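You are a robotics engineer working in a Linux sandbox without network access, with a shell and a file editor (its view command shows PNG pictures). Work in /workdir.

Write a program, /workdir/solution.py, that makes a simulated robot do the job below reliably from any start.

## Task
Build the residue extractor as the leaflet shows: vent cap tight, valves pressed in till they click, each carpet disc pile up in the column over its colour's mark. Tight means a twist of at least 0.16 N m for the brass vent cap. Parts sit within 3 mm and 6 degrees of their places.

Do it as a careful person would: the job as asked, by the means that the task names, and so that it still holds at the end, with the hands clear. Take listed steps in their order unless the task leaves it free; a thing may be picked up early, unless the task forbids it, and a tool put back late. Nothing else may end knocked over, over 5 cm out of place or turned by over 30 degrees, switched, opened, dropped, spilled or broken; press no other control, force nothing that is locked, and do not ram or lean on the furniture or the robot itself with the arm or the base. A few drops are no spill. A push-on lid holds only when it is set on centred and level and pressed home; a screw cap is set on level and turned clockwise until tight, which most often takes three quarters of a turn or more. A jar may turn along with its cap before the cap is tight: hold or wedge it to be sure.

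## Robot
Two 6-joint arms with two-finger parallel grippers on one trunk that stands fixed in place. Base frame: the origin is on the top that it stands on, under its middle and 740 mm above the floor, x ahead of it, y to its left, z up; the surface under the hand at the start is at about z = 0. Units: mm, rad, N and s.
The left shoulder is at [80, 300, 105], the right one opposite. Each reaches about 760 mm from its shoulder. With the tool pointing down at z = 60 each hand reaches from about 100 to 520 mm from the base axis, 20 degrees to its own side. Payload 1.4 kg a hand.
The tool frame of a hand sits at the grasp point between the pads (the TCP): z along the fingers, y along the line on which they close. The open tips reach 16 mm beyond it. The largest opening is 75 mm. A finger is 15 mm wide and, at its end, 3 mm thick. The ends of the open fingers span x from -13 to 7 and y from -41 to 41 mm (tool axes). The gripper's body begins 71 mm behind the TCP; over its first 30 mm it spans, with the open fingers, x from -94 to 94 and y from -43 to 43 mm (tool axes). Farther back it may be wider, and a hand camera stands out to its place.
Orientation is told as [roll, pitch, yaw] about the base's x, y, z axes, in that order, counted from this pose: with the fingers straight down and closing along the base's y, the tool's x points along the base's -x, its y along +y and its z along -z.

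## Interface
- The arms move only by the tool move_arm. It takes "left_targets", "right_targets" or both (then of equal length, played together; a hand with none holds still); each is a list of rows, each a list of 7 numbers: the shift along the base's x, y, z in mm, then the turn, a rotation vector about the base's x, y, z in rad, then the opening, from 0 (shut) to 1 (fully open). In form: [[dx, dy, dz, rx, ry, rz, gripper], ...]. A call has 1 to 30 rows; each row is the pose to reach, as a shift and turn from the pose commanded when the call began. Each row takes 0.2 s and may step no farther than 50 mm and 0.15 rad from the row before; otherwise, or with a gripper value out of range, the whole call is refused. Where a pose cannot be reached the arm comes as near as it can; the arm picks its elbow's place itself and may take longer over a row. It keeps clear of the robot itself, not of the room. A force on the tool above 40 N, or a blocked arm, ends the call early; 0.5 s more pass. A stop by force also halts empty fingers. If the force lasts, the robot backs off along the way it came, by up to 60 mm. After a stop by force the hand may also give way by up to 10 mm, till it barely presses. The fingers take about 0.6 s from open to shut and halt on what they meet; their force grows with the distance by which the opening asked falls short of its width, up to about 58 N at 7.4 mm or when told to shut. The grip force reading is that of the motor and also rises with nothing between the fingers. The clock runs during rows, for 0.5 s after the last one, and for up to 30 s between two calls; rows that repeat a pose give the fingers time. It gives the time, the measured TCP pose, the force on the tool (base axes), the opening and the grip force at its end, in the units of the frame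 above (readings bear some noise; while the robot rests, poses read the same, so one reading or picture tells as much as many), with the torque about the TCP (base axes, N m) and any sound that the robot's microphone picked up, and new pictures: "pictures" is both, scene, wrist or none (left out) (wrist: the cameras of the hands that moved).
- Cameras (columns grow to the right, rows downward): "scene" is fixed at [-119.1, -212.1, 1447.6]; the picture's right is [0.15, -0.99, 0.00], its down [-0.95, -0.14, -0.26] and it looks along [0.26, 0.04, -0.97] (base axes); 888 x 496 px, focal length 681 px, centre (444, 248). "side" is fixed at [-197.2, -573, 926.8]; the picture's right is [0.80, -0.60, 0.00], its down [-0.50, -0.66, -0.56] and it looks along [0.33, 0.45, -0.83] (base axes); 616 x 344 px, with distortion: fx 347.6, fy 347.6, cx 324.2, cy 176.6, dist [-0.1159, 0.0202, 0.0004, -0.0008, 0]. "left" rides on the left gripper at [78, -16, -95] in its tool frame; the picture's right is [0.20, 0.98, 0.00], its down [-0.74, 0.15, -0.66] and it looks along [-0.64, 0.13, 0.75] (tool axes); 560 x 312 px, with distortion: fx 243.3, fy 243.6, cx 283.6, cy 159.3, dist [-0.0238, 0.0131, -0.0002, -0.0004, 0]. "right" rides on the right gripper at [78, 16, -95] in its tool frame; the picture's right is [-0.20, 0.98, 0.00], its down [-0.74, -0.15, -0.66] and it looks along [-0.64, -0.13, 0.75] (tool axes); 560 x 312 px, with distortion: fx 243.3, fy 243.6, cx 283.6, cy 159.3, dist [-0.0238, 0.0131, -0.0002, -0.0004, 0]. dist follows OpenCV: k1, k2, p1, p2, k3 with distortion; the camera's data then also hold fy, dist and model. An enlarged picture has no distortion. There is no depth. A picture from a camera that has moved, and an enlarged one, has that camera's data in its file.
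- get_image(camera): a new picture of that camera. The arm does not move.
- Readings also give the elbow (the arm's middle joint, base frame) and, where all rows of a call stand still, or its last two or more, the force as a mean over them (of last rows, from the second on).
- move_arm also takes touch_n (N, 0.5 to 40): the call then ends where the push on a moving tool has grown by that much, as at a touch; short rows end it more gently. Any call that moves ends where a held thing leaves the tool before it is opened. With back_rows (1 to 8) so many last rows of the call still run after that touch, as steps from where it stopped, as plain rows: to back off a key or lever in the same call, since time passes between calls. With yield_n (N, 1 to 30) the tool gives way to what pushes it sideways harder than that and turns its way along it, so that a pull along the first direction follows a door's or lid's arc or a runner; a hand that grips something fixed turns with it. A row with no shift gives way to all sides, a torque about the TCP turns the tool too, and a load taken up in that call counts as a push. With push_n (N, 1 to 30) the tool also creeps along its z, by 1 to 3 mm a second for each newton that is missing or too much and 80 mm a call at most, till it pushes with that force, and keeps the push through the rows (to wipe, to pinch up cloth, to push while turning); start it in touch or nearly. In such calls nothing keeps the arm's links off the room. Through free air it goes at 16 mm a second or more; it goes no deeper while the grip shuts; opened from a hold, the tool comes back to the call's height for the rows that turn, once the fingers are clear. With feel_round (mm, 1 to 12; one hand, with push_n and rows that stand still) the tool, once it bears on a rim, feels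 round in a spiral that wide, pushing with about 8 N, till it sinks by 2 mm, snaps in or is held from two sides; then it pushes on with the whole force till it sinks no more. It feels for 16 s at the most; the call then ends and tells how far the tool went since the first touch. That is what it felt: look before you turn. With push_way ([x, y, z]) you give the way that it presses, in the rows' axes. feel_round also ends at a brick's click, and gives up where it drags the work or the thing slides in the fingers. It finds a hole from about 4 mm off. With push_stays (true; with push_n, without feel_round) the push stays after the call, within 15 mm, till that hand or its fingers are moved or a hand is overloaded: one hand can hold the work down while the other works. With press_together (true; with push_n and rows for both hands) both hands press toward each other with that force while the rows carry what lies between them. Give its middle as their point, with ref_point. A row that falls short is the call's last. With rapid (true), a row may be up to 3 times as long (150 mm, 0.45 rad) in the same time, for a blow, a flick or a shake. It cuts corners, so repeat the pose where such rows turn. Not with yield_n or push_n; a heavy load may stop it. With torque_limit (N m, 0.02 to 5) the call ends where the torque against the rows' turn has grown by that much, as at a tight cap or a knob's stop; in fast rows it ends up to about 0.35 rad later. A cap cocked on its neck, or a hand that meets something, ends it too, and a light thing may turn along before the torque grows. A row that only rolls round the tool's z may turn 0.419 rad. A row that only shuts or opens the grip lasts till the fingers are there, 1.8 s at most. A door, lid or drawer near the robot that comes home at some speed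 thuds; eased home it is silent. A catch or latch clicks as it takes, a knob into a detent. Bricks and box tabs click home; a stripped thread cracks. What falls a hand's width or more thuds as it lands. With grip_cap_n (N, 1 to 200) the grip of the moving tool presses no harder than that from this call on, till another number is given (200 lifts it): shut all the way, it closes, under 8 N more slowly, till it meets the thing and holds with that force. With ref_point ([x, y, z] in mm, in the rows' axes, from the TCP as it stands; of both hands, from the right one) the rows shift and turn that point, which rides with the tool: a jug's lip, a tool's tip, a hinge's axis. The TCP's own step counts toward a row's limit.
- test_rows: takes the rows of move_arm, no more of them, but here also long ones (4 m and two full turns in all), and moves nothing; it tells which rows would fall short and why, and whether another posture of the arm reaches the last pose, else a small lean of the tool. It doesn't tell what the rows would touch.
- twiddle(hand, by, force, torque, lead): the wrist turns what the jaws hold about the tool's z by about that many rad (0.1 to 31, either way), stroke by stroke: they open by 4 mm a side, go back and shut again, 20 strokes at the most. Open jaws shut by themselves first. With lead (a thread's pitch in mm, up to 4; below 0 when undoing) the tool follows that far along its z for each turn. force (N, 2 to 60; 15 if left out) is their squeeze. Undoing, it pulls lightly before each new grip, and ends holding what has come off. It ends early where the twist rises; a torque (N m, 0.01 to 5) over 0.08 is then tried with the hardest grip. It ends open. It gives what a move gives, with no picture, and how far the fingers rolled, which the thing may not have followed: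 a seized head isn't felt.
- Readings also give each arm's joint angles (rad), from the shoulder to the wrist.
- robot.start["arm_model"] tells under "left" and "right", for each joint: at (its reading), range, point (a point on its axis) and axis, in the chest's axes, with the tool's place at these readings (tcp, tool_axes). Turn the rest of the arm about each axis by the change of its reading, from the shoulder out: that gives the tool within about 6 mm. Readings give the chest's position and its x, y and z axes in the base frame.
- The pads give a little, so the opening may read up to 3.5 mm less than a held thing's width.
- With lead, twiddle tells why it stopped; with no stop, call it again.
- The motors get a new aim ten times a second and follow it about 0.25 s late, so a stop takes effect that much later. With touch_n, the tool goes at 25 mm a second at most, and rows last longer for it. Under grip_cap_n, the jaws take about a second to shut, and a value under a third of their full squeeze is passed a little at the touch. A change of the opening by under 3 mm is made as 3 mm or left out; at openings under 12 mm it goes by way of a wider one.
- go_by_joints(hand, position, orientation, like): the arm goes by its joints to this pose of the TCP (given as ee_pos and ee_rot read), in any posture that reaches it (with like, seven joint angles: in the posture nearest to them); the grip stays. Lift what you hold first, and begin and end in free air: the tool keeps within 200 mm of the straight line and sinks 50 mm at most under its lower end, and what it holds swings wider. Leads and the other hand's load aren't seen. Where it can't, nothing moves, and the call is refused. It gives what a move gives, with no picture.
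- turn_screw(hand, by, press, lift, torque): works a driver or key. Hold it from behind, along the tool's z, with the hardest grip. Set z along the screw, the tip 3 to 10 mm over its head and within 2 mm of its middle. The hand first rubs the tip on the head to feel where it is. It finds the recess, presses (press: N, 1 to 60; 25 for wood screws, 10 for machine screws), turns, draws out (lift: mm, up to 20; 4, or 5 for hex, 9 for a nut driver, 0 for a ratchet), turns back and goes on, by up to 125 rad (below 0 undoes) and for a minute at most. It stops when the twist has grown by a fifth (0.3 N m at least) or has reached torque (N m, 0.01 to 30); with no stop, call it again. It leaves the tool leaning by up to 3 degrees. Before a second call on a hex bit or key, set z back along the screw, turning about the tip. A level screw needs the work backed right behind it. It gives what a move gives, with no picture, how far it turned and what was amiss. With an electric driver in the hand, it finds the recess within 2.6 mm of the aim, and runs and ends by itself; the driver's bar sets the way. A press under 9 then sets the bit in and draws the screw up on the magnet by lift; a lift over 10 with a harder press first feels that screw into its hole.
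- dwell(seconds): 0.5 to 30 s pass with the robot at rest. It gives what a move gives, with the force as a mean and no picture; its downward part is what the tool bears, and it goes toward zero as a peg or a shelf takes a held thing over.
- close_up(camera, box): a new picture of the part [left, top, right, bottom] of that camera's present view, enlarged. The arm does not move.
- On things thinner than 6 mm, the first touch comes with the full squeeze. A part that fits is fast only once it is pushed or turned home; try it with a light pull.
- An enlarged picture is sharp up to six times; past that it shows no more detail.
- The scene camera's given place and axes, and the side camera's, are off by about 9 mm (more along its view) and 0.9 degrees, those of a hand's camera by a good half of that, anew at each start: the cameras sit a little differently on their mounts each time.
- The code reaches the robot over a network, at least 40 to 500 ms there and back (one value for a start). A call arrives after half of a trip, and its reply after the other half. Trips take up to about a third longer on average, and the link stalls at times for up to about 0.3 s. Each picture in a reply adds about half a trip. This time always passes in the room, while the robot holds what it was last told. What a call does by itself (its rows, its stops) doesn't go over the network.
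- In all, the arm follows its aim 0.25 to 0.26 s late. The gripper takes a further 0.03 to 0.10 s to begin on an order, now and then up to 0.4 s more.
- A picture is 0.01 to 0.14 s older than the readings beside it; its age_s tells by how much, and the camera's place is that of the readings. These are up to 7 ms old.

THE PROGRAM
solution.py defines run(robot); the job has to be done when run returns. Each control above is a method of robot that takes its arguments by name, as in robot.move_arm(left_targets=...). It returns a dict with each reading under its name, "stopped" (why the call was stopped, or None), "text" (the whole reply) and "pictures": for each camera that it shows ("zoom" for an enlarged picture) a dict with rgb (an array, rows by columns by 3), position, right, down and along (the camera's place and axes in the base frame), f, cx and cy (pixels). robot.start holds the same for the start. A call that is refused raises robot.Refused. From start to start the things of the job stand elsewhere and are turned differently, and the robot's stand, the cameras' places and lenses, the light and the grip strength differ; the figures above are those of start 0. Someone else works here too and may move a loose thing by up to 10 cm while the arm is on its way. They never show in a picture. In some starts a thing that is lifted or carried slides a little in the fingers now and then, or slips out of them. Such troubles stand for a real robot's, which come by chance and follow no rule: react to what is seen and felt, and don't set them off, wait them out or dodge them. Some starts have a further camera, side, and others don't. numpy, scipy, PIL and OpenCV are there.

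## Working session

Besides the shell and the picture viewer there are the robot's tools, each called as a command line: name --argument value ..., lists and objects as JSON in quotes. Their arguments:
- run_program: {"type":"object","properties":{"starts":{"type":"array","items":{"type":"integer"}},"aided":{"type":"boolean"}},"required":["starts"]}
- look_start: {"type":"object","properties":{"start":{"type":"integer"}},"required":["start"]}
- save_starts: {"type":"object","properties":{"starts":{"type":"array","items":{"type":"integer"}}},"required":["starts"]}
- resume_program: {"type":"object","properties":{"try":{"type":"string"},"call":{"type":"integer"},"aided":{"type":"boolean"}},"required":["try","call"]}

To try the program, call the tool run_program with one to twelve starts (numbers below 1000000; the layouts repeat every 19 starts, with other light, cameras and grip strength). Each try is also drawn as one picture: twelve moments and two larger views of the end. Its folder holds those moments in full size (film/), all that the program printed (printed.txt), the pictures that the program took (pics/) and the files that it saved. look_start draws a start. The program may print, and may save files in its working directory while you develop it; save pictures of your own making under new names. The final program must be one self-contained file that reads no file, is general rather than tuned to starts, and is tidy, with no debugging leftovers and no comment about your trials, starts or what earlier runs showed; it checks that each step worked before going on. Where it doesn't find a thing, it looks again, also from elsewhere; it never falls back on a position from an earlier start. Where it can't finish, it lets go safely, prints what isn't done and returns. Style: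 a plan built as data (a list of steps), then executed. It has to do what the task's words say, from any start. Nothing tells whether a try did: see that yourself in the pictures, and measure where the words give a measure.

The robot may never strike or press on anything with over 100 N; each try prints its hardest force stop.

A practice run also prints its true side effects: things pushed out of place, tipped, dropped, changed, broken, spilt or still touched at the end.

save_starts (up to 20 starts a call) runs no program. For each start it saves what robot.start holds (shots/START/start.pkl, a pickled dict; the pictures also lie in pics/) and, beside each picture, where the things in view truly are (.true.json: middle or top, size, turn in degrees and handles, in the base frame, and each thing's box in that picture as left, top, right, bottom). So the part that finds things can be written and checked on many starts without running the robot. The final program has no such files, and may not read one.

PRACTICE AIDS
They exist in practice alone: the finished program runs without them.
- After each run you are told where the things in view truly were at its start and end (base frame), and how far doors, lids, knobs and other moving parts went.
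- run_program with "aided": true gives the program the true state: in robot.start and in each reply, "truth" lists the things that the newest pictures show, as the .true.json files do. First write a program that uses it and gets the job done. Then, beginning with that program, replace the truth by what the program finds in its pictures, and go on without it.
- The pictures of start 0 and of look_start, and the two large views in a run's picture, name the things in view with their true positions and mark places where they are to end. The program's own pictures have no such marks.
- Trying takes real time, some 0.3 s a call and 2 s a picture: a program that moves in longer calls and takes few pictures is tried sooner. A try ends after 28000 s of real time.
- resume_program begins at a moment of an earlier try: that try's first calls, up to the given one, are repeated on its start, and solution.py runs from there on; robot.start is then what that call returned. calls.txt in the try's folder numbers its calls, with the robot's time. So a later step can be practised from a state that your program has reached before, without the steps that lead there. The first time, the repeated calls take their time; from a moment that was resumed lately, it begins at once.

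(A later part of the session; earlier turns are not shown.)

```bash
cd /workdir/src; cat p11_carry.py p12_work.py
```

```text
# ------------------------------------------------------ planning grips and carries

@dataclass(frozen=True)
class Hold:
    """A place on a part's axis where the pads can bear, and how the tool may lean there."""
    width: float
    span: tuple
    heights: tuple
    leans: range
    depths: tuple = (12.5, 9.0)
    spin: float = 0.0
    cost: float = 0.0


HOLDS = {
    "cap": [Hold(27.4, (0, 15), (10,), range(-144, 150, 8)), Hold(27.4, (0, 15), (5,), range(112, 250, 8))],
    "vial": [Hold(22, (0, 56), (50, 45), range(-56, 100, 8))],
    "valve": [Hold(19, (11, 34), (27, 23), range(-96, 140, 8))],
    "column": [Hold(28.8, (54.6, CUP_RIM), (60.5,), range(-96, 140, 8))],
    "disc": [Hold(19.5, (0, 13), (10, 7), range(-144, 150, 8), (13.5, 11.5)),
             Hold(20.9, (0, 13), (4.5, 2.5), range(112, 250, 8), (13.5, 11.5))],
    "rack": [Hold(5.6, (30, 61.7), (53,), range(-32, 48, 8), (9.0,), spin=np.pi / 2),
             Hold(26.8, (30, 61.7), (53,), range(-32, 48, 8), (9.0,), cost=0.6)],
    "lid": [Hold(27.6, (13.5, 27.7), (22, 24), range(-32, 48, 8), (12.5, 10.5))],
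}
STEADY_TILTS = {"valve": (90,), "column": (82,), "vial": (0,), "disc": (0, 90), "cap": (0, 90)}
TRIP_COST, MOST_TRIPS, LIFT = 1.5, 3, 30.0


@dataclass
class Grip:
    """The tool's pose in the frame of the part that it holds, at a height on the part's axis."""
    pose: np.ndarray
    width: float
    height: float
    cost: float = 0.0

    @property
    def lean(self):
        return angle_between(self.pose[:3, 2], -UP)

    @property
    def lever(self):
        """How far the wrist is from the part's axis."""
        return norm(carry(self.pose, np.negative(LINKS[5]) - LINKS[3])[:2])

    def load(self, thing):
        return carry_balls(inverse(self.pose), thing.shape.balls)


def pad_contact(tool, hold):
    """The length of the held axis that lies on the pads, allowing for a miss."""
    x, _, z = carry(inverse(tool), np.outer(np.arange(*hold.span, 0.5), UP)).T
    return min(0.5 * np.sum((z + dz < FINGER_TIP) & (z + dz > -8) & (x + dx < FINGER_FRONT)
                            & (x + dx > np.maximum(finger_back(z + dz), -13)))
               for dx, dz in ((1.2, 0), (-1.2, 0), (0, 1.2)))


@lru_cache(maxsize=None)
def grips_of(kind):
    grips, solids = [], SHAPES[kind].solids
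    for hold in HOLDS[kind]:
        for height, lean, depth in itertools.product(hold.heights, hold.leans, hold.depths):
            pad = (max(-3, (FINGER_FRONT + finger_back(depth)) / 2), 0, depth)
            tool = (frame(UP * height) @ turn(2, hold.spin) @ turn(1, -math.radians(lean))
                    @ frame(axes=FINGERS_DOWN) @ inverse(frame(pad)))
            body = np.vstack([finger_balls(round(hold.width + 8)), palm_balls(1), palm_balls(-1)])
            contact = pad_contact(tool, hold)
            if contact >= 3.5 and solids.clearance(carry_balls(tool, body)) > 1:
                grips.append(Grip(tool, hold.width, height, hold.cost + 0.08 * max(0, 12 - contact)))
    return grips


def equivalents(kind, pose):
    """The poses in which a part fills the same place; of a lying one, some have their y level."""
    if kind not in RESTING_TILTS:
        return pose @ np.array([turn(2, 0), turn(2, np.pi)])
    if abs(pose[2, 2]) < 0.97:
        pose = pose @ turn(2, math.atan2(pose[2, 1], pose[2, 0]))
    spins = range(0, 360, 15) if abs(pose[2, 2]) > 0.5 else (0, 15, 165, 180, 195, 345)
    return pose @ np.array([turn(2, math.radians(spin)) for spin in spins])


def turned_like(kind, pose, model):
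    """Among the poses that fill the same place as a part's, the one turned most like a model."""
    if kind in RESTING_TILTS:
        return frame(pose[:3, 3], swing(model[:3, 2], pose[:3, 2]) @ model[:3, :3])
    return pose if pose[:3, 0] @ model[:3, 0] > 0 else pose @ turn(2, np.pi)


@dataclass
class Stance:
    """The tool at a part, the height from which it comes down, and the fingers' opening."""
    cost: float = math.inf
    tool: np.ndarray = None
    part: np.ndarray = None
    rise: float = 0.0
    opening: float = 0.0

    @property
    def above(self):
        return shifted(self.tool, UP * self.rise)

    def raised(self, space, load=None):
        return replace(self, rise=space.headroom(self.tool, self.opening, load, self.rise))


class Berth:
    """The ways in which one arm can hold a part at a place, and come straight up off it.

    The place is a list of poses, any of which will do at its price. The cost
    of a grip is a lower bound until its stance has been worked out.
    """

    def __init__(self, space, grips, poses, prices=0.0, rise=LIFT, gaps=(8.0, 4.0)):
        self.space, self.grips, self.poses, self.rise, self.gaps = space, grips, poses, rise, gaps
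        self.tools = poses @ np.array([grip.pose for grip in grips])[:, None]
        joints, above = (solve_joints(space.side, shifted(self.tools, UP * height)) for height in (0, rise))
        self.rough = np.maximum(posture_cost(joints), posture_cost(above)) + prices + space.hand.wariness(self.tools)
        tips = finger_balls(round(grips[-1].width + 2 * gaps[-1]))[:20] + [0, 0, 0, 0.8]
        balls = np.vstack([tips, palm_balls(space.side) + [0, 0, 0, 2]])
        lowest = (self.tools[..., 2, :3] @ balls[:, :3].T - balls[:, 3]).min(-1) + self.tools[..., 2, 3]
        self.rough[(lowest < 0) | (np.abs(above - joints).max(-1) > 1.0)] = math.inf
        self.costs, self.stances = self.rough.min(1), {}

    def stance(self, index):
        if index not in self.stances:
            best = Stance()
            for pose in np.argsort(self.rough[index])[:40]:
                for rank, gap in enumerate(self.gaps):
                    cost = self.rough[index, pose] + 0.5 * rank
                    if cost < best.cost - 0.15:
                        stance = Stance(cost, self.tools[index, pose], self.poses[pose], self.rise,
                                        self.grips[index].width + 2 * gap)
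                        stance.cost += 3.0 * crowding(self.space, stance)
                        best = stance if stance.cost < best.cost else best
            self.stances[index], self.costs[index] = best, best.cost
        return self.stances[index]

    def ban(self, index):
        self.stances[index], self.costs[index] = Stance(), math.inf


def crowding(space, stance, least=0.8):
    """From 0 with ample room around the way down to 1 with none; infinite if it is blocked."""
    path = solve_joints(space.side, np.array([shifted(stance.tool, UP * height)
                                              for height in (0, *spaced([0], [stance.rise], 12)[:, 0])]))
    if joint_room(path).min() < 0:
        return math.inf
    room = 9.0
    for joints in path:
        room = space.clearance(joints, stance.opening, limit=room, floor=False)
        if room < least:
            return math.inf
    near_body = min(space.gaps(joints, stance.opening)[2] for joints in path[[0, -1]]) < 24
    if near_body and not space.hand.permits(path[::-1], stance.opening):
        return math.inf
    return (1 - room / 9) ** 2


def free_spots(cell, kind, count=10, away=()):
    """Places on the bare table, among the known things, at which a part can be set down."""
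    solids = Solids.join([STAND] + [thing.solids for thing in cell.things if not thing.held])
    spots = SPOTS[norm(SPOTS - [280, 0, 0], axis=1) < 560]
    room = np.min([solids.heights(spots + UP * z).max(0).min(0) for z in (4, 40)], axis=0) - SHAPES[kind].radius
    known = ConvexHull([thing.centre[:2] for thing in cell.things]).equations
    outside = np.maximum(0, (spots[:, :2] @ known[:, :2].T + known[:, 2]).max(1))
    costs = np.abs(spots - [280, 0, 0]) @ [1 / 300, 1 / 250, 0] - np.minimum(room, 50) / 25 + outside / 40
    costs[(room < 10) | (outside > 90)] = math.inf
    for point in away:
        costs[norm(spots[:, :2] - point[:2], axis=1) < 90 + SHAPES[kind].radius] = math.inf
    found = []
    while len(found) < count and costs.min() < math.inf:
        found.append(spots[np.argmin(costs)])
        costs[norm(spots - found[-1], axis=1) < 70] = math.inf
    return found


def shelves(cell, kind, away=()):
    """Where a part can be left on the table: how it rests, and poses and prices for letting go."""
    found = []
    for spot, tilt in itertools.product(free_spots(cell, kind, away=away), STEADY_TILTS.get(kind, (0,))):
        leans, risk = (0, -5, 5, -10, 10) if tilt else (0,), 0.6 if tilt and kind in ("disc", "cap") else 0.0
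        for yaw in np.arange(8 if tilt else 1 if kind in RESTING_TILTS else 4) * np.pi / 4:
            poses = [equivalents(kind, shifted(resting(kind, tilt + lean, yaw), spot)) for lean in leans]
            found.append((poses[0], np.vstack(poses), np.repeat(np.abs(leans) / 12 + risk, len(poses[0]))))
    return found


@dataclass
class Trip:
    """One hand's trip with a part, which ends at its goal or, short of that, on the table."""
    hand: Hand
    thing: Thing
    grip: Grip
    take: Stance
    put: Stance
    final: bool


class Relay:
    """Finds how the hands get one of some like parts to a goal, if need be by way of the table.

    The goal makes berths of a space and the grips; without one, any free place will do.
    """

    def __init__(self, cell, things, goal=None, away=()):
        self.cell, self.things, self.goal, self.away = cell, things, goal, away
        self.kind, self.grips = things[0].kind, grips_of(things[0].kind)
        self.spaces = [self.space(hand, things if len(things) == 1 else ()) for hand in cell.hands]
        self.takes = [[Berth(self.space(hand, [thing]), self.grips, equivalents(self.kind, thing.pose))
                       for thing in things] for hand in cell.hands]
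        self.puts = [[goal(space, self.grips)] if goal else [] for space in self.spaces]

    def space(self, hand, without):
        return Space(self.cell, hand, without, postures=[self.cell.parking(self.cell.other(hand))])

    def first_trip(self):
        cost, trip = self.search() if self.goal else (math.inf, None)
        if cost > TRIP_COST + 3.5:
            for rests, poses, prices in shelves(self.cell, self.kind, self.away):
                for space, takes, puts in zip(self.spaces, self.takes, self.puts):
                    takes.append(Berth(space, self.grips, rests))
                    puts.append(Berth(space, self.grips, poses, prices, gaps=(6.0, 3.0)))
            cost, trip = self.search()
        return trip

    def cheapest(self):
        """The cheapest legs by the costs known so far, each as hand, grip and two berths."""
        takes, puts = (np.array([[berth.costs for berth in row] for row in rows]) for rows in (self.takes, self.puts))
        sources, goals = len(self.things), 1 if self.goal else puts.shape[1]
        reached = np.r_[np.zeros(sources), np.full(takes.shape[1] - sources, math.inf)]
        trail = []
        for _ in range(MOST_TRIPS if self.goal else 1):
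            held = reached[:, None] + takes
            total = held.min(1, keepdims=True) + puts + [grip.cost + TRIP_COST for grip in self.grips]
            reached = np.r_[np.full(sources, math.inf), total.min((0, 2))[goals:]]
            trail.append((held, total))
        del trail[1 + int(np.argmin([total[:, :goals].min() for _, total in trail])):]
        place = int(np.argmin(trail[-1][1].min((0, 2))[:goals]))
        cost, legs = trail[-1][1][:, place].min(), []
        for held, total in reversed(trail) if cost < math.inf else ():
            hand, grip = np.unravel_index(np.argmin(total[:, place]), total[:, place].shape)
            origin = int(np.argmin(held[hand, :, grip]))
            legs.insert(0, (hand, grip, self.takes[hand][origin], self.puts[hand][place]))
            place = origin - sources + goals
        return cost, legs

    def search(self):
        """The cost of the best relay that holds up to a closer check, and its first trip."""
        best, detours = (math.inf, None), 0
        for _ in range(1500):
            bound, legs = self.cheapest() if self.puts[0] else (math.inf, [])
            cost = sum(TRIP_COST + self.grips[grip].cost + take.stance(grip).cost + put.stance(grip).cost
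                       for _, grip, take, put in legs) if legs else math.inf
            best = min(best, (cost, legs), key=lambda item: item[0])
            if best[0] > bound + 0.3:
                continue
            if not best[1] or detours > 10:
                break
            side, index, take, put = best[1][0]
            trip = self.trip(side, index, take, put, bool(self.goal) and len(best[1]) == 1)
            blocked = self.blocked_berth(trip, take, put)
            if not blocked:
                return best[0], trip
            blocked.ban(index)
            best, detours = (math.inf, None), detours + 1
        return math.inf, None

    def trip(self, side, index, take, put, final):
        thing, grip = self.things[self.takes[side].index(take)], self.grips[index]
        stances = [berth.stance(index).raised(take.space, grip.load(thing)) for berth in (take, put)]
        return Trip(self.cell.hands[side], thing, grip, *stances, final)

    def blocked_berth(self, trip, take, put):
        """The berth, if any, to which there is no path through the air."""
        hand, load = trip.hand, trip.grip.load(trip.thing)
        start, end = (solve_joints(hand.side, stance.above) for stance in (trip.take, trip.put))
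        if self.space(hand, ()).route(hand.joints, start, max(hand.opening, trip.take.opening)) is None:
            return take
        return put if take.space.route(start, end, trip.grip.width, load) is None else None
# ------------------------------------------------------------ handling the parts

SQUEEZES = {"rack": 45, "lid": 50, "valve": 55, "disc": 10}
IN_FINGERS = [1.2, 0.4, 1.2, 0.015, 0.05, 0.015]
SLIDE = [2.0, 0.1, 2.0, 0.005, 0.06, 0.005]


class Porter:
    """Picks parts up and sets them down, and gets the hands out of trouble."""

    def __init__(self, scout):
        self.scout, self.cell, self.source = scout, scout.cell, None

    def look(self, names, things, points, margin=12.0):
        """Fits things in enlarged pictures of some points, and returns those that were seen."""
        views = [self.cell.zoom(name, points, margin) for name in names]
        return {thing for view in views for thing in things if self.cell.observe(view, thing)}

    def reach(self, hand, thing, grip, stance):
        """Brings the open fingers down around a part, and returns its pose as the grip takes it."""
        cell = self.cell
        cell.park(cell.other(hand))
        cell.travel(hand, solve_joints(hand.side, stance.above), stance.opening)
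        if thing.parent:
            cell.take_bearings(cell.picture(hand.name))
            self.look([hand.name], [thing.parent, thing], thing.points, 25)
        else:
            self.scout.recheck(hand, thing)
        part = turned_like(thing.kind, thing.pose, stance.part)
        change = twist_between(stance.part, part, thing.centre)
        stance = replace(stance, tool=part @ grip.pose)
        if thing not in cell.things or norm(change[:3]) > 20 or norm(change[3:]) > 0.3:
            raise Trouble(f"the {thing.kind} is no longer where it was")
        if crowding(Space(cell, hand, [thing]), stance, 0.0) == math.inf or self.lowest(stance) < -0.5:
            raise Trouble(f"there is no room for the fingers at the {thing.kind}")
        hand.glide(hand.line(stance.above, stance.tool))
        return self.centre_on(hand, thing, grip, part)

    @staticmethod
    def lowest(stance):
        balls = carry_balls(stance.tool, finger_balls(round(stance.opening)))
        return (balls[:, 2] - balls[:, 3]).min()

    def centre_on(self, hand, thing, grip, part):
        """Steers the fingers, which are around a part already, to their exact place on it."""
        def miss():
            place = hand.pose[:3, 3]
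            return place, twist_between(hand.pose, turned_like(thing.kind, thing.pose, part) @ grip.pose, place)

        points = thing.points if thing.small else carry(hand.pose, [(0, 45, 25), (0, -45, 25), (0, 0, -10)])
        if thing not in self.look([hand.name], [thing], points):
            self.look([hand.name], [thing], points, 40)
        if norm(miss()[1][:3]) > 8:
            raise Trouble(f"the fingers have missed the {thing.kind}")
        hand.steer(miss, np.diag([1.2, 1.2, 1.0, 25, 25, 25]))
        return turned_like(thing.kind, thing.pose, part)

    def pinch(self, hand, thing, grip, squeeze):
        hand.set_fingers(0, squeeze)
        if not -5 < hand.opening - grip.width < 3:
            raise Trouble(f"the fingers did not close on the {thing.kind} as they should")

    def pick(self, trip):
        hand, thing, grip = trip.hand, trip.thing, trip.grip
        part = self.reach(hand, thing, grip, trip.take)
        self.pinch(hand, thing, grip, SQUEEZES.get(thing.kind, 20))
        local, self.source = inverse(hand.pose) @ part, None if thing.parent else part
        hold, across = carry(local, UP * grip.height), local[:3, :3] @ grip.pose[:3, 1]
        centring = np.r_[0, -hold[1], 0, rotation_vector(swing(across, [0, 1, 0]))]
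        thing.put(hand.pose @ nudged(local, centring, hold), IN_FINGERS, hand.wrist)
        hand.load, hand.load_width = thing, grip.width
        hand.glide(hand.line(shifted(hand.pose, UP * trip.take.rise)), hold=1)

    def bring(self, hand, stance):
        """Carries the load to above a stance, and allows for its having slid on the way."""
        self.cell.travel(hand, solve_joints(hand.side, stance.above))
        if hand.opening < hand.load_width - 6:
            raise Trouble(f"the {hand.load.kind} has slipped out of the fingers")
        self.cell.filter.loosen(hand.load.slot, SLIDE)

    def move_load(self, hand, goal, **options):
        """Moves the load in a straight line to a pose."""
        tool = turned_like(hand.load.kind, goal, hand.load.pose) @ inverse(hand.load.local)
        hand.glide(hand.line(tool, step=6.0), **options)

    def let_go(self, hand, stance):
        hand.set_fingers(stance.opening)
        hand.load, hand.load_width = None, 0.0

    def withdraw(self, hand, rise):
        hand.glide(hand.line(shifted(hand.pose, UP * rise)), hold=2)

    def set_down(self, hand, stance):
        cell, thing = self.cell, hand.load
        self.bring(hand, stance)
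        cell.take_bearings(cell.picture(hand.name))
        self.look([hand.name], [thing], thing.points)
        self.move_load(hand, shifted(stance.part, -UP), free=False)
        self.let_go(hand, stance)
        thing.put(*settled(thing))
        self.withdraw(hand, stance.rise)
        self.scout.confirm(hand.name, thing, SURE_MERIT)

    def set_aside(self, hand):
        """Puts the load back or on a free place, held as it is; failing that, lets go just over one."""
        cell, thing = self.cell, hand.load
        cell.park(cell.other(hand))
        grip, space = Grip(inverse(thing.local), hand.load_width, 0.0), Space(cell, hand)
        places = [(poses, prices) for _, poses, prices in shelves(cell, thing.kind)]
        if self.source is not None:
            places.append((equivalents(thing.kind, self.source), 0.3))
        for height in (0, 8, 20):
            berths = [Berth(space, [grip], shifted(poses, UP * height), prices, gaps=(6.0, 3.0))
                      for poses, prices in places]
            stances = [berth.stance(0) for berth in sorted(berths, key=lambda berth: berth.costs[0])[:20]]
            for stance in sorted((each for each in stances if each.cost < math.inf), key=lambda each: each.cost)[:6]:
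                stance = stance.raised(space, hand.load_balls)
                if space.route(hand.joints, solve_joints(hand.side, stance.above), grip.width, hand.load_balls):
                    return self.set_down(hand, stance)
        raise Trouble(f"there is no place to put the {thing.kind} down")

    def back_off(self, hand):
        """Raises a hand till it and its load are clear of everything."""
        rise = Space(self.cell, hand).headroom(hand.pose, hand.opening, hand.load_balls)
        if rise:
            hand.glide(hand.line(shifted(hand.pose, UP * rise)), free=False)

    def write_off(self, hand):
        """Notes that the load is gone, most likely to somewhere under the hand."""
        thing, hand.load, hand.load_width = hand.load, None, 0.0
        thing.put(*settled(thing))
        self.scout.forget(thing)
        self.scout.doubt(thing.centre, 80)

    def recover(self):
        """Leaves both hands empty and clear of everything."""
        for hand in self.cell.hands:
            if hand.load:
                hand.set_fingers(0)
            if hand.load and hand.opening < max(hand.load_width - 6, 2):
                self.write_off(hand)
            if not hand.load and hand.grip == 0:
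                hand.set_fingers(hand.opening + 12)
            self.back_off(hand)
        for hand in self.cell.hands:
            if hand.load:
                self.set_aside(hand)


def settled(thing):
    """The pose in which a part would come to rest on the table under it, and its sigmas."""
    pose, place = thing.pose, thing.centre * [1, 1, 0]
    tilt = min(RESTING_TILTS.get(thing.kind, (0,)),
               key=lambda tilt: abs(tilt - math.degrees(angle_between(pose[:3, 2], UP))))
    x, y, _ = pose[:3, 2 if tilt % 180 else 0]
    return shifted(resting(thing.kind, tilt, math.atan2(y, x)), place), [3, 3, 0.25, 0.015, 0.015, 0.08]
```

```bash
cd /workdir/src; cat p13_fit.py p14_plan.py
```

```text
# ---------------------------------------------------------------- assembling

HOVER, NEAR = 14.0, 3.0
PUSHES = (5, 10, 15, 19, 23, 26, 29, 32, 35)
TWIST_WANTED, FREE_TWIST = 0.22, 0.1


@dataclass(frozen=True)
class Seat:
    """Where a part goes: in at a point of the part in another seat, or of the base.

    The fingers let go at one depth under that point, and the part sits within a range of depths.
    """
    kind: str
    on: "Seat"
    entry: tuple
    let_go: float
    depths: tuple
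    snaps: bool = False
    pile: str = None

    def rests_on(self, other):
        return self == other or bool(self.on) and self.on.rests_on(other)


class Fitter:
    """Puts the parts into their seats and fastens them."""

    def __init__(self, scout):
        self.scout, self.cell, self.porter = scout, scout.cell, Porter(scout)
        self.filled, self.fastened = {}, set()

    def supports(self, seat):
        """The things under a seat, from the base upward."""
        return self.supports(seat.on) + [self.filled[seat.on]] if seat.on else self.cell.all_of("base")

    def entry(self, seat, depth=0.0):
        return self.supports(seat)[-1].pose @ frame(np.subtract(seat.entry, UP * depth))

    def placing(self, seat, thing):
        """How far a part is off the axis of its seat, how much it leans, and how deep it is in."""
        local = inverse(turned_like(seat.kind, self.entry(seat), thing.pose)) @ thing.pose
        return norm(local[:2, 3]), norm(rotation_vector(local[:3, :3])), -local[2, 3]

    def sits(self, seat, thing, depths):
        aside, lean, depth = self.placing(seat, thing)
        return aside < 2.5 and lean < (0.1 if thing.small else 0.035) and depths[0] < depth < depths[1]

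    def vacate(self, seat):
        for other in [other for other in self.filled if other.rests_on(seat)]:
            thing = self.filled.pop(other)
            self.fastened.discard(other)
            if other != seat and thing in self.cell.things:
                self.scout.forget(thing)

    def candidates(self, seat):
        """The parts that could go into a seat; one that sits badly in it comes first."""
        things = self.cell.all_of(seat.kind)
        if seat.pile:
            names = name_piles([thing.pile for thing in things])
            things = [thing for thing, name in zip(things, names) if name == seat.pile]
        things = [thing for thing in things if thing not in self.filled.values()]
        return [thing for thing in things if thing.parent] or things

    def install(self, seat):
        """Makes one trip toward getting a part into a seat."""
        if not self.candidates(seat):
            self.scout.complete()
        things = self.candidates(seat)
        if not things:
            raise Trouble(f"no {seat.kind} was found")
        poses = equivalents(seat.kind, self.entry(seat, seat.let_go))
        base = self.supports(seat)[0]
        in_tank = max(0.0, carry(base.pose, UP * TANK_RIM)[2] - self.entry(seat)[2, 3])
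        rise = seat.let_go + HOVER + in_tank
        prices = [[(3.0 if seat.snaps else 0.6) * max(0.0, (grip.lever / 240) ** 2 - 0.35)] for grip in grips_of(seat.kind)]
        relay = Relay(self.cell, things, lambda space, grips: Berth(space, grips, poses, prices, rise, (5.0, 2.5)))
        trip = relay.first_trip() or self.clearing_trip(things)
        with trip.hand.trying(trip.take.tool):
            self.porter.pick(trip)
        with trip.hand.trying(trip.put.tool):
            if trip.final:
                self.insert(trip.hand, seat, trip.put)
            else:
                self.porter.set_down(trip.hand, trip.put)

    def clearing_trip(self, things):
        """A trip that takes a neighbour away from parts that cannot be got at."""
        def gap(other):
            return min(other.solids.clearance(carry_balls(thing.pose, thing.shape.balls), 90)
                       for thing in things if thing is not other)

        others = [other for other in self.cell.all_of(*HOLDS) if not other.parent and [other] != things]
        for other in sorted(others, key=gap)[:4]:
            trip = gap(other) < 90 and Relay(self.cell, [other], away=[thing.centre for thing in things]).first_trip()
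            if trip:
                return trip
        for thing in things:
            self.scout.doubt(thing.centre, 40)
        raise Trouble(f"no way was found to bring a {things[0].kind} to its place")

    def watchers(self, hand, seat, stance):
        """Brings the free hand's camera to look at a seat from the side; names the cameras to use."""
        cell, helper, entry = self.cell, self.cell.other(hand), self.entry(seat)
        own = unit(hand.camera.pose[:3, 3] - entry[:3, 3])
        rim = hand.load.shape.balls[hand.load.shape.balls[:, 2] < 10, :3]
        targets = carry(entry, rim[::1 + len(rim) // 16] + UP * NEAR)
        postures = [hand.joints, solve_joints(hand.side, stance.tool)]
        if cell.face(helper, targets, lambda joints, ways: 4 * (ways @ own) ** 2, postures):
            return [hand.name, helper.name]
        return [hand.name, *cell.fixed]

    def look_at(self, names, seat, thing, margin=12.0):
        points = np.vstack([thing.points, carry(self.entry(seat), [(16, 16, 0), (-16, -16, 0), (0, 0, -14)])])
        return self.porter.look(names, [*self.supports(seat)[-2:], thing], points, margin)

    def insert(self, hand, seat, stance):
        """Carries the load to its seat, steers it in under two cameras' eyes, and lets go."""
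        cell, porter, thing, support = self.cell, self.porter, hand.load, self.supports(seat)[-1]
        porter.bring(hand, stance)
        names = self.watchers(hand, seat, stance)
        cell.filter.loosen(support.slot, np.multiply(support.sigmas, 0.3 if support.parent else 0))
        for name in names:
            cell.take_bearings(cell.picture(name))
        self.check_load(hand, names, seat, stance)
        if self.placing(seat, thing)[2] < -2 * HOVER:
            porter.move_load(hand, self.entry(seat, -HOVER))
        for _ in range(4):
            self.line_up(hand, names, seat)
            if self.enter(hand, names, seat) and (not seat.snaps or self.bear_down(hand, thing)):
                break
            porter.move_load(hand, shifted(thing.pose, UP * (NEAR + max(2.0, self.placing(seat, thing)[2]))), free=False)
            cell.filter.loosen(thing.slot, SLIDE)
            self.look_at(names, seat, thing, 20)
        else:
            raise Trouble(f"the {seat.kind} would not go in")
        if seat.let_go > 5 and not seat.snaps:
            porter.move_load(hand, self.entry(seat, seat.let_go), free=False)
        porter.let_go(hand, stance)
        spread = 0.04 if thing.small else 0.015
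        home = turned_like(seat.kind, self.entry(seat, np.mean(seat.depths)), thing.pose)
        thing.put(home, [1, 1, 3, spread, spread, 0.01], support)
        porter.withdraw(hand, max(stance.rise, 25))
        if not self.verify(names, seat, thing, seat.depths):
            raise Trouble(f"the {seat.kind} does not sit right")
        self.filled[seat] = thing

    def check_load(self, hand, names, seat, stance):
        """Checks that the right part is in the hand, held so that it can go in, and its seat is there."""
        thing, support = hand.load, self.supports(seat)[-1]
        seen = self.look_at(names, seat, thing, 25)
        if support not in seen:
            raise Trouble(f"the {support.kind} was not seen under the {seat.kind}")
        if thing not in seen:
            raise Trouble(f"the {seat.kind} has shifted in the fingers")
        if seat.pile:
            self.scout.note_pile(self.cell.zoom(hand.name, thing.points, 40), thing)
            if thing not in self.candidates(seat):
                raise Trouble(f"the disc in the hand is not the {seat.pile} one")
        goal = turned_like(seat.kind, self.entry(seat, seat.let_go), thing.pose)
        space = Space(self.cell, hand, postures=[self.cell.parking(self.cell.other(hand))])
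        if crowding(space, replace(stance, tool=goal @ inverse(thing.local), rise=seat.let_go + NEAR), -0.5) == math.inf:
            raise Trouble(f"the {seat.kind} has slid too far in the fingers")

    def shoulder_swing(self, hand):
        """The twist of the load's foot for each mm that the shoulder alone raises it."""
        twist = joint_twists(hand.side, hand.joints, hand.load.pose[:3, 3])[:, 1]
        return twist / twist[2], 1 / twist[2]

    def line_up(self, hand, names, seat):
        """Steers the load to just over its seat, from where the shoulder alone can lower it in."""
        thing, swing_up = hand.load, self.shoulder_swing(hand)[0]

        def miss():
            entry, foot = turned_like(seat.kind, self.entry(seat), thing.pose), thing.pose[:3, 3]
            return foot, twist_between(thing.pose, nudged(entry, swing_up * NEAR, entry[:3, 3]), foot)

        tolerances = (0.35, 0.35, 1.3, 0.03, 0.03, 0.1) if thing.small else (0.35, 0.35, 1.3, 0.01, 0.01, 0.004)
        scales = (np.eye(6) - np.outer(swing_up - np.eye(6)[2], np.eye(6)[2])) / np.c_[tolerances].T
        for _ in range(6):
            hand.steer(miss, scales)
            self.look_at(names, seat, thing)
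            if np.abs(scales @ miss()[1]).max() < 1.4:
                break

    def enter(self, hand, names, seat):
        """Lowers the load into the mouth of its seat, and looks whether it went in."""
        thing = hand.load
        drop = min(seat.let_go + 1, 5.0) - self.placing(seat, thing)[2]
        goal = hand.joints - np.eye(6)[1] * drop * self.shoulder_swing(hand)[1]
        hand.glide(spaced(hand.joints, goal, 0.008), free=False)
        self.cell.filter.loosen(thing.slot, np.multiply(SLIDE, 0.5))
        hand.wrist.loosen()
        self.look_at(names, seat, thing)
        aside, lean, depth = self.placing(seat, thing)
        return depth > (0.6 if seat.snaps else 2.0) and aside < 2 and lean < (0.12 if thing.small else 0.04)

    def bear_down(self, hand, thing):
        """Pushes a gripped part straight down with growing force, and tells whether it clicked."""
        cell, start, shift = self.cell, hand.pose, np.zeros(3)
        foot, cell.sounds = carry(inverse(start), thing.pose[:3, 3]), ""
        for force in PUSHES:
            goal = solve_joints(hand.side, shifted(start, UP * (shift[2] - 1)))
            hand.glide([goal], free=False, force=-UP * force, point=foot, relax=False)
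            shift = carry(hand.pose, foot) - carry(start, foot)
            if re.search("snap|click", cell.sounds) or shift[2] < -22 or norm(shift[:2]) > 10:
                break
        push = hand.bias(hand.joints, -UP * force, foot)
        hand.send([hand.rest_aim + push * share for share in (1.05, 1.05, 0.8, 0.55, 0.3)])
        hand.send([hand.rest_aim])
        return bool(re.search("snap|click", cell.sounds))

    def verify(self, names, seat, thing, depths):
        """Looks, if need be from other sides, whether a part sits in its seat."""
        cell, seen = self.cell, False
        for attempt in range(3):
            if attempt:
                hand = self.scout.visit(thing.centre, thing.sights[-3:])
                names = [hand.name] if hand else cell.fixed
                cell.filter.loosen(thing.slot, [0.5, 0.5, 2, 0.02, 0.02, 0.005])
            if thing in self.look_at(names, seat, thing, 20):
                seen = True
                if self.sits(seat, thing, depths):
                    return True
        if not seen:
            self.scout.forget(thing)
        return False

    def best_stroke(self, cap):
        """The hand, grip and turns of the cap (clockwise) for the longest stroke with little lean."""
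        cell, best = self.cell, (-math.inf, None, None, None)
        angles = np.arange(0, -4 * np.pi, -np.pi / 24)
        spins = np.array([turn(2, angle) for angle in angles])
        for grip, hand in itertools.product(sorted(grips_of("cap"), key=lambda grip: grip.lean), cell.hands):
            penalty = 2 * grip.lean + grip.cost
            if grip.lean > 1 or 3.3 - penalty < best[0]:
                continue
            space = Space(cell, hand, [cap], postures=[cell.parking(cell.other(hand))])
            tools = frame(cap.pose[:3, 3]) @ spins @ grip.pose
            joints, above = (solve_joints(hand.side, shifted(tools, UP * height)) for height in (0, 25))
            good = (joint_room(joints) > 0.2) & (joint_room(above) > 0.05)
            good[good] = [space.clearance(each, grip.width + 14) > 3 for each in joints[good]]
            for first in np.flatnonzero(good[:48]):
                count = min(26, int(np.argmin(np.r_[good[first:], False])))
                score = count * np.pi / 24 - penalty - posture_cost(joints[first:first + count]).mean()
                if count > 4 and score > best[0]:
                    best = (score, hand, grip, spins[first:first + count])
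        if not best[1]:
            raise Trouble("no hand can turn the cap")
        return best[1:]

    def screw_tight(self, seat):
        """Turns the cap stroke by stroke, till the twist has grown enough and the pads slip on it."""
        cell, porter, cap = self.cell, self.porter, self.filled[seat]
        hand, grip, spins = self.best_stroke(cap)
        start = frame(cap.pose[:3, 3]) @ spins[0]
        stance = Stance(0.0, start @ grip.pose, start, 25.0, grip.width + 14)
        porter.reach(hand, cap, grip, stance)
        twists, turned = [], 0.0
        while not twists or twists[-1] - min(FREE_TWIST, np.median(twists[:-1] or FREE_TWIST)) < TWIST_WANTED:
            if turned > 50:
                raise Trouble("the cap does not get tight")
            porter.pinch(hand, cap, grip, 28 + 0.7 * max(0.0, turned - 25))
            twists.append(self.stroke(hand, cap, grip, spins))
            turned += len(spins) * np.pi / 24
            hand.set_fingers(stance.opening)
            cell.filter.loosen(cap.slot, [0.1, 0.1, 1.0, 0.01, 0.01, 0])
            hand.glide(solve_joints(hand.side, frame(cap.pose[:3, 3]) @ spins[::-1] @ grip.pose))
            self.look_at([hand.name], seat, cap, 25)
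            porter.centre_on(hand, cap, grip, start)
        porter.withdraw(hand, stance.rise)
        if not self.verify([hand.name], seat, cap, (9.5, 13)):
            if cap not in cell.things or not self.sits(seat, cap, seat.depths):
                self.vacate(seat)
            raise Trouble("the cap is not screwed down")
        self.fastened.add(seat)

    def stroke(self, hand, cap, grip, spins):
        """One clockwise stroke under a light push. Returns the twist (N m) toward its end."""
        path, twists = solve_joints(hand.side, frame(cap.pose[:3, 3]) @ spins @ grip.pose), []
        for piece in np.split(path[1:], [len(path) // 2]):
            hand.glide(piece, hold=2, free=False, force=-3 * UP, relax=False)
            rates = np.linalg.solve(joint_twists(hand.side, hand.joints, cap.centre), np.r_[0, 0, 0, -UP])
            lag = hand.aim - hand.wrist.joints - np.where(rates > 0, hand.leads[1], hand.leads[0])
            twists.append(float(lag * hand.STIFFNESS @ rates) / 1000)
        hand.send([hand.rest_aim])
        return max(twists)
# ------------------------------------------------------------------- the job

MOST_TROUBLES, MOST_TRIES = 40, 12


@dataclass(frozen=True)
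class Step:
    """A skill of the fitter, to be used on a seat till it is filled or, for fastening, fast."""
    title: str
    skill: object
    seat: Seat

    def is_done(self, fitter):
        return self.seat in (fitter.filled if self.skill is Fitter.install else fitter.fastened)


def make_plan(marks):
    """The leaflet's steps in their order, for the colours that are marked at the stations."""
    cap = Seat("cap", None, STUB, 9, (5, 13))
    rack = Seat("rack", None, (0, 0, TANK_RIM), TANK_RIM - DECK + 1, (70, 74.5))
    vials = [Seat("vial", rack, (x, 0, RACK_RIM), 15, (19, 24)) for x in STATIONS]
    lid = Seat("lid", None, (0, 0, TANK_RIM), LID_LIP + 1, (5, 10))
    valves = [Seat("valve", lid, (x, 0, PORT_TOP), VALVE_SPIGOT, (9, 13), snaps=True) for x in STATIONS]
    columns = [Seat("column", valve, (0, 0, VALVE_TOP), 13, (10.5, 15.5)) for valve in valves]
    discs = [Seat("disc", column, (0, 0, CUP_RIM), 3.5, (9, 14), pile=mark) for column, mark in zip(columns, marks)]
    plan = [Step("set the vent cap on", Fitter.install, cap), Step("screw the vent cap tight", Fitter.screw_tight, cap),
            Step("put the rack into the tank", Fitter.install, rack)]
    plan += [Step(f"put vial {n} into the rack", Fitter.install, vial) for n, vial in enumerate(vials, 1)]
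    plan += [Step("put the lid on", Fitter.install, lid)]
    plan += [Step(f"press valve {n} into its port", Fitter.install, valve) for n, valve in enumerate(valves, 1)]
    plan += [Step(f"put column {n} into its valve", Fitter.install, column) for n, column in enumerate(columns, 1)]
    return plan + [Step(f"put the {disc.pile} disc into its column", Fitter.install, disc) for disc in discs]


class Job:
    """Works through the plan, and after any trouble tidies up, looks again and goes on."""

    def __init__(self, robot):
        self.cell = Cell(robot)
        self.scout = Scout(self.cell)
        self.fitter = Fitter(self.scout)
        self.plan, self.tries, self.troubles, self.tidy = [], {}, 0, True

    def open_steps(self):
        return [step for step in self.plan if not step.is_done(self.fitter)]

    def advance(self):
        """Does the next thing that is due, and tells whether there is any sense in going on."""
        if not self.tidy:
            self.fitter.porter.recover()
            self.tidy = True
        if not self.plan:
            self.scout.survey()
            self.plan = make_plan(self.scout.read_marks())
        if self.scout.unsettled:
            self.scout.complete()
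        step = next(iter(self.open_steps()), None)
        self.tries[step] = self.tries.get(step, 0) + 1
        if step is None or self.tries[step] > MOST_TRIES:
            return False
        step.skill(self.fitter, step.seat)
        return True

    def work(self):
        while self.troubles < MOST_TROUBLES:
            try:
                if not self.advance():
                    break
            except Trouble as trouble:
                print("Trouble:", trouble)
                self.troubles, self.tidy = self.troubles + 1, False

    def finish(self):
        """Empties the hands, parks the arms and says what is left undone."""
        for action in (self.fitter.porter.recover, *(partial(self.cell.park, hand) for hand in self.cell.hands)):
            try:
                action()
            except Trouble as trouble:
                print("Trouble:", trouble)
        left = [step.title for step in self.open_steps()] if self.plan else ["the whole job"]
        print("Not done: " + "; ".join(left) if left else "The extractor is built.")


def run(robot):
    job = Job(robot)
    try:
        job.work()
    finally:
        job.finish()
```

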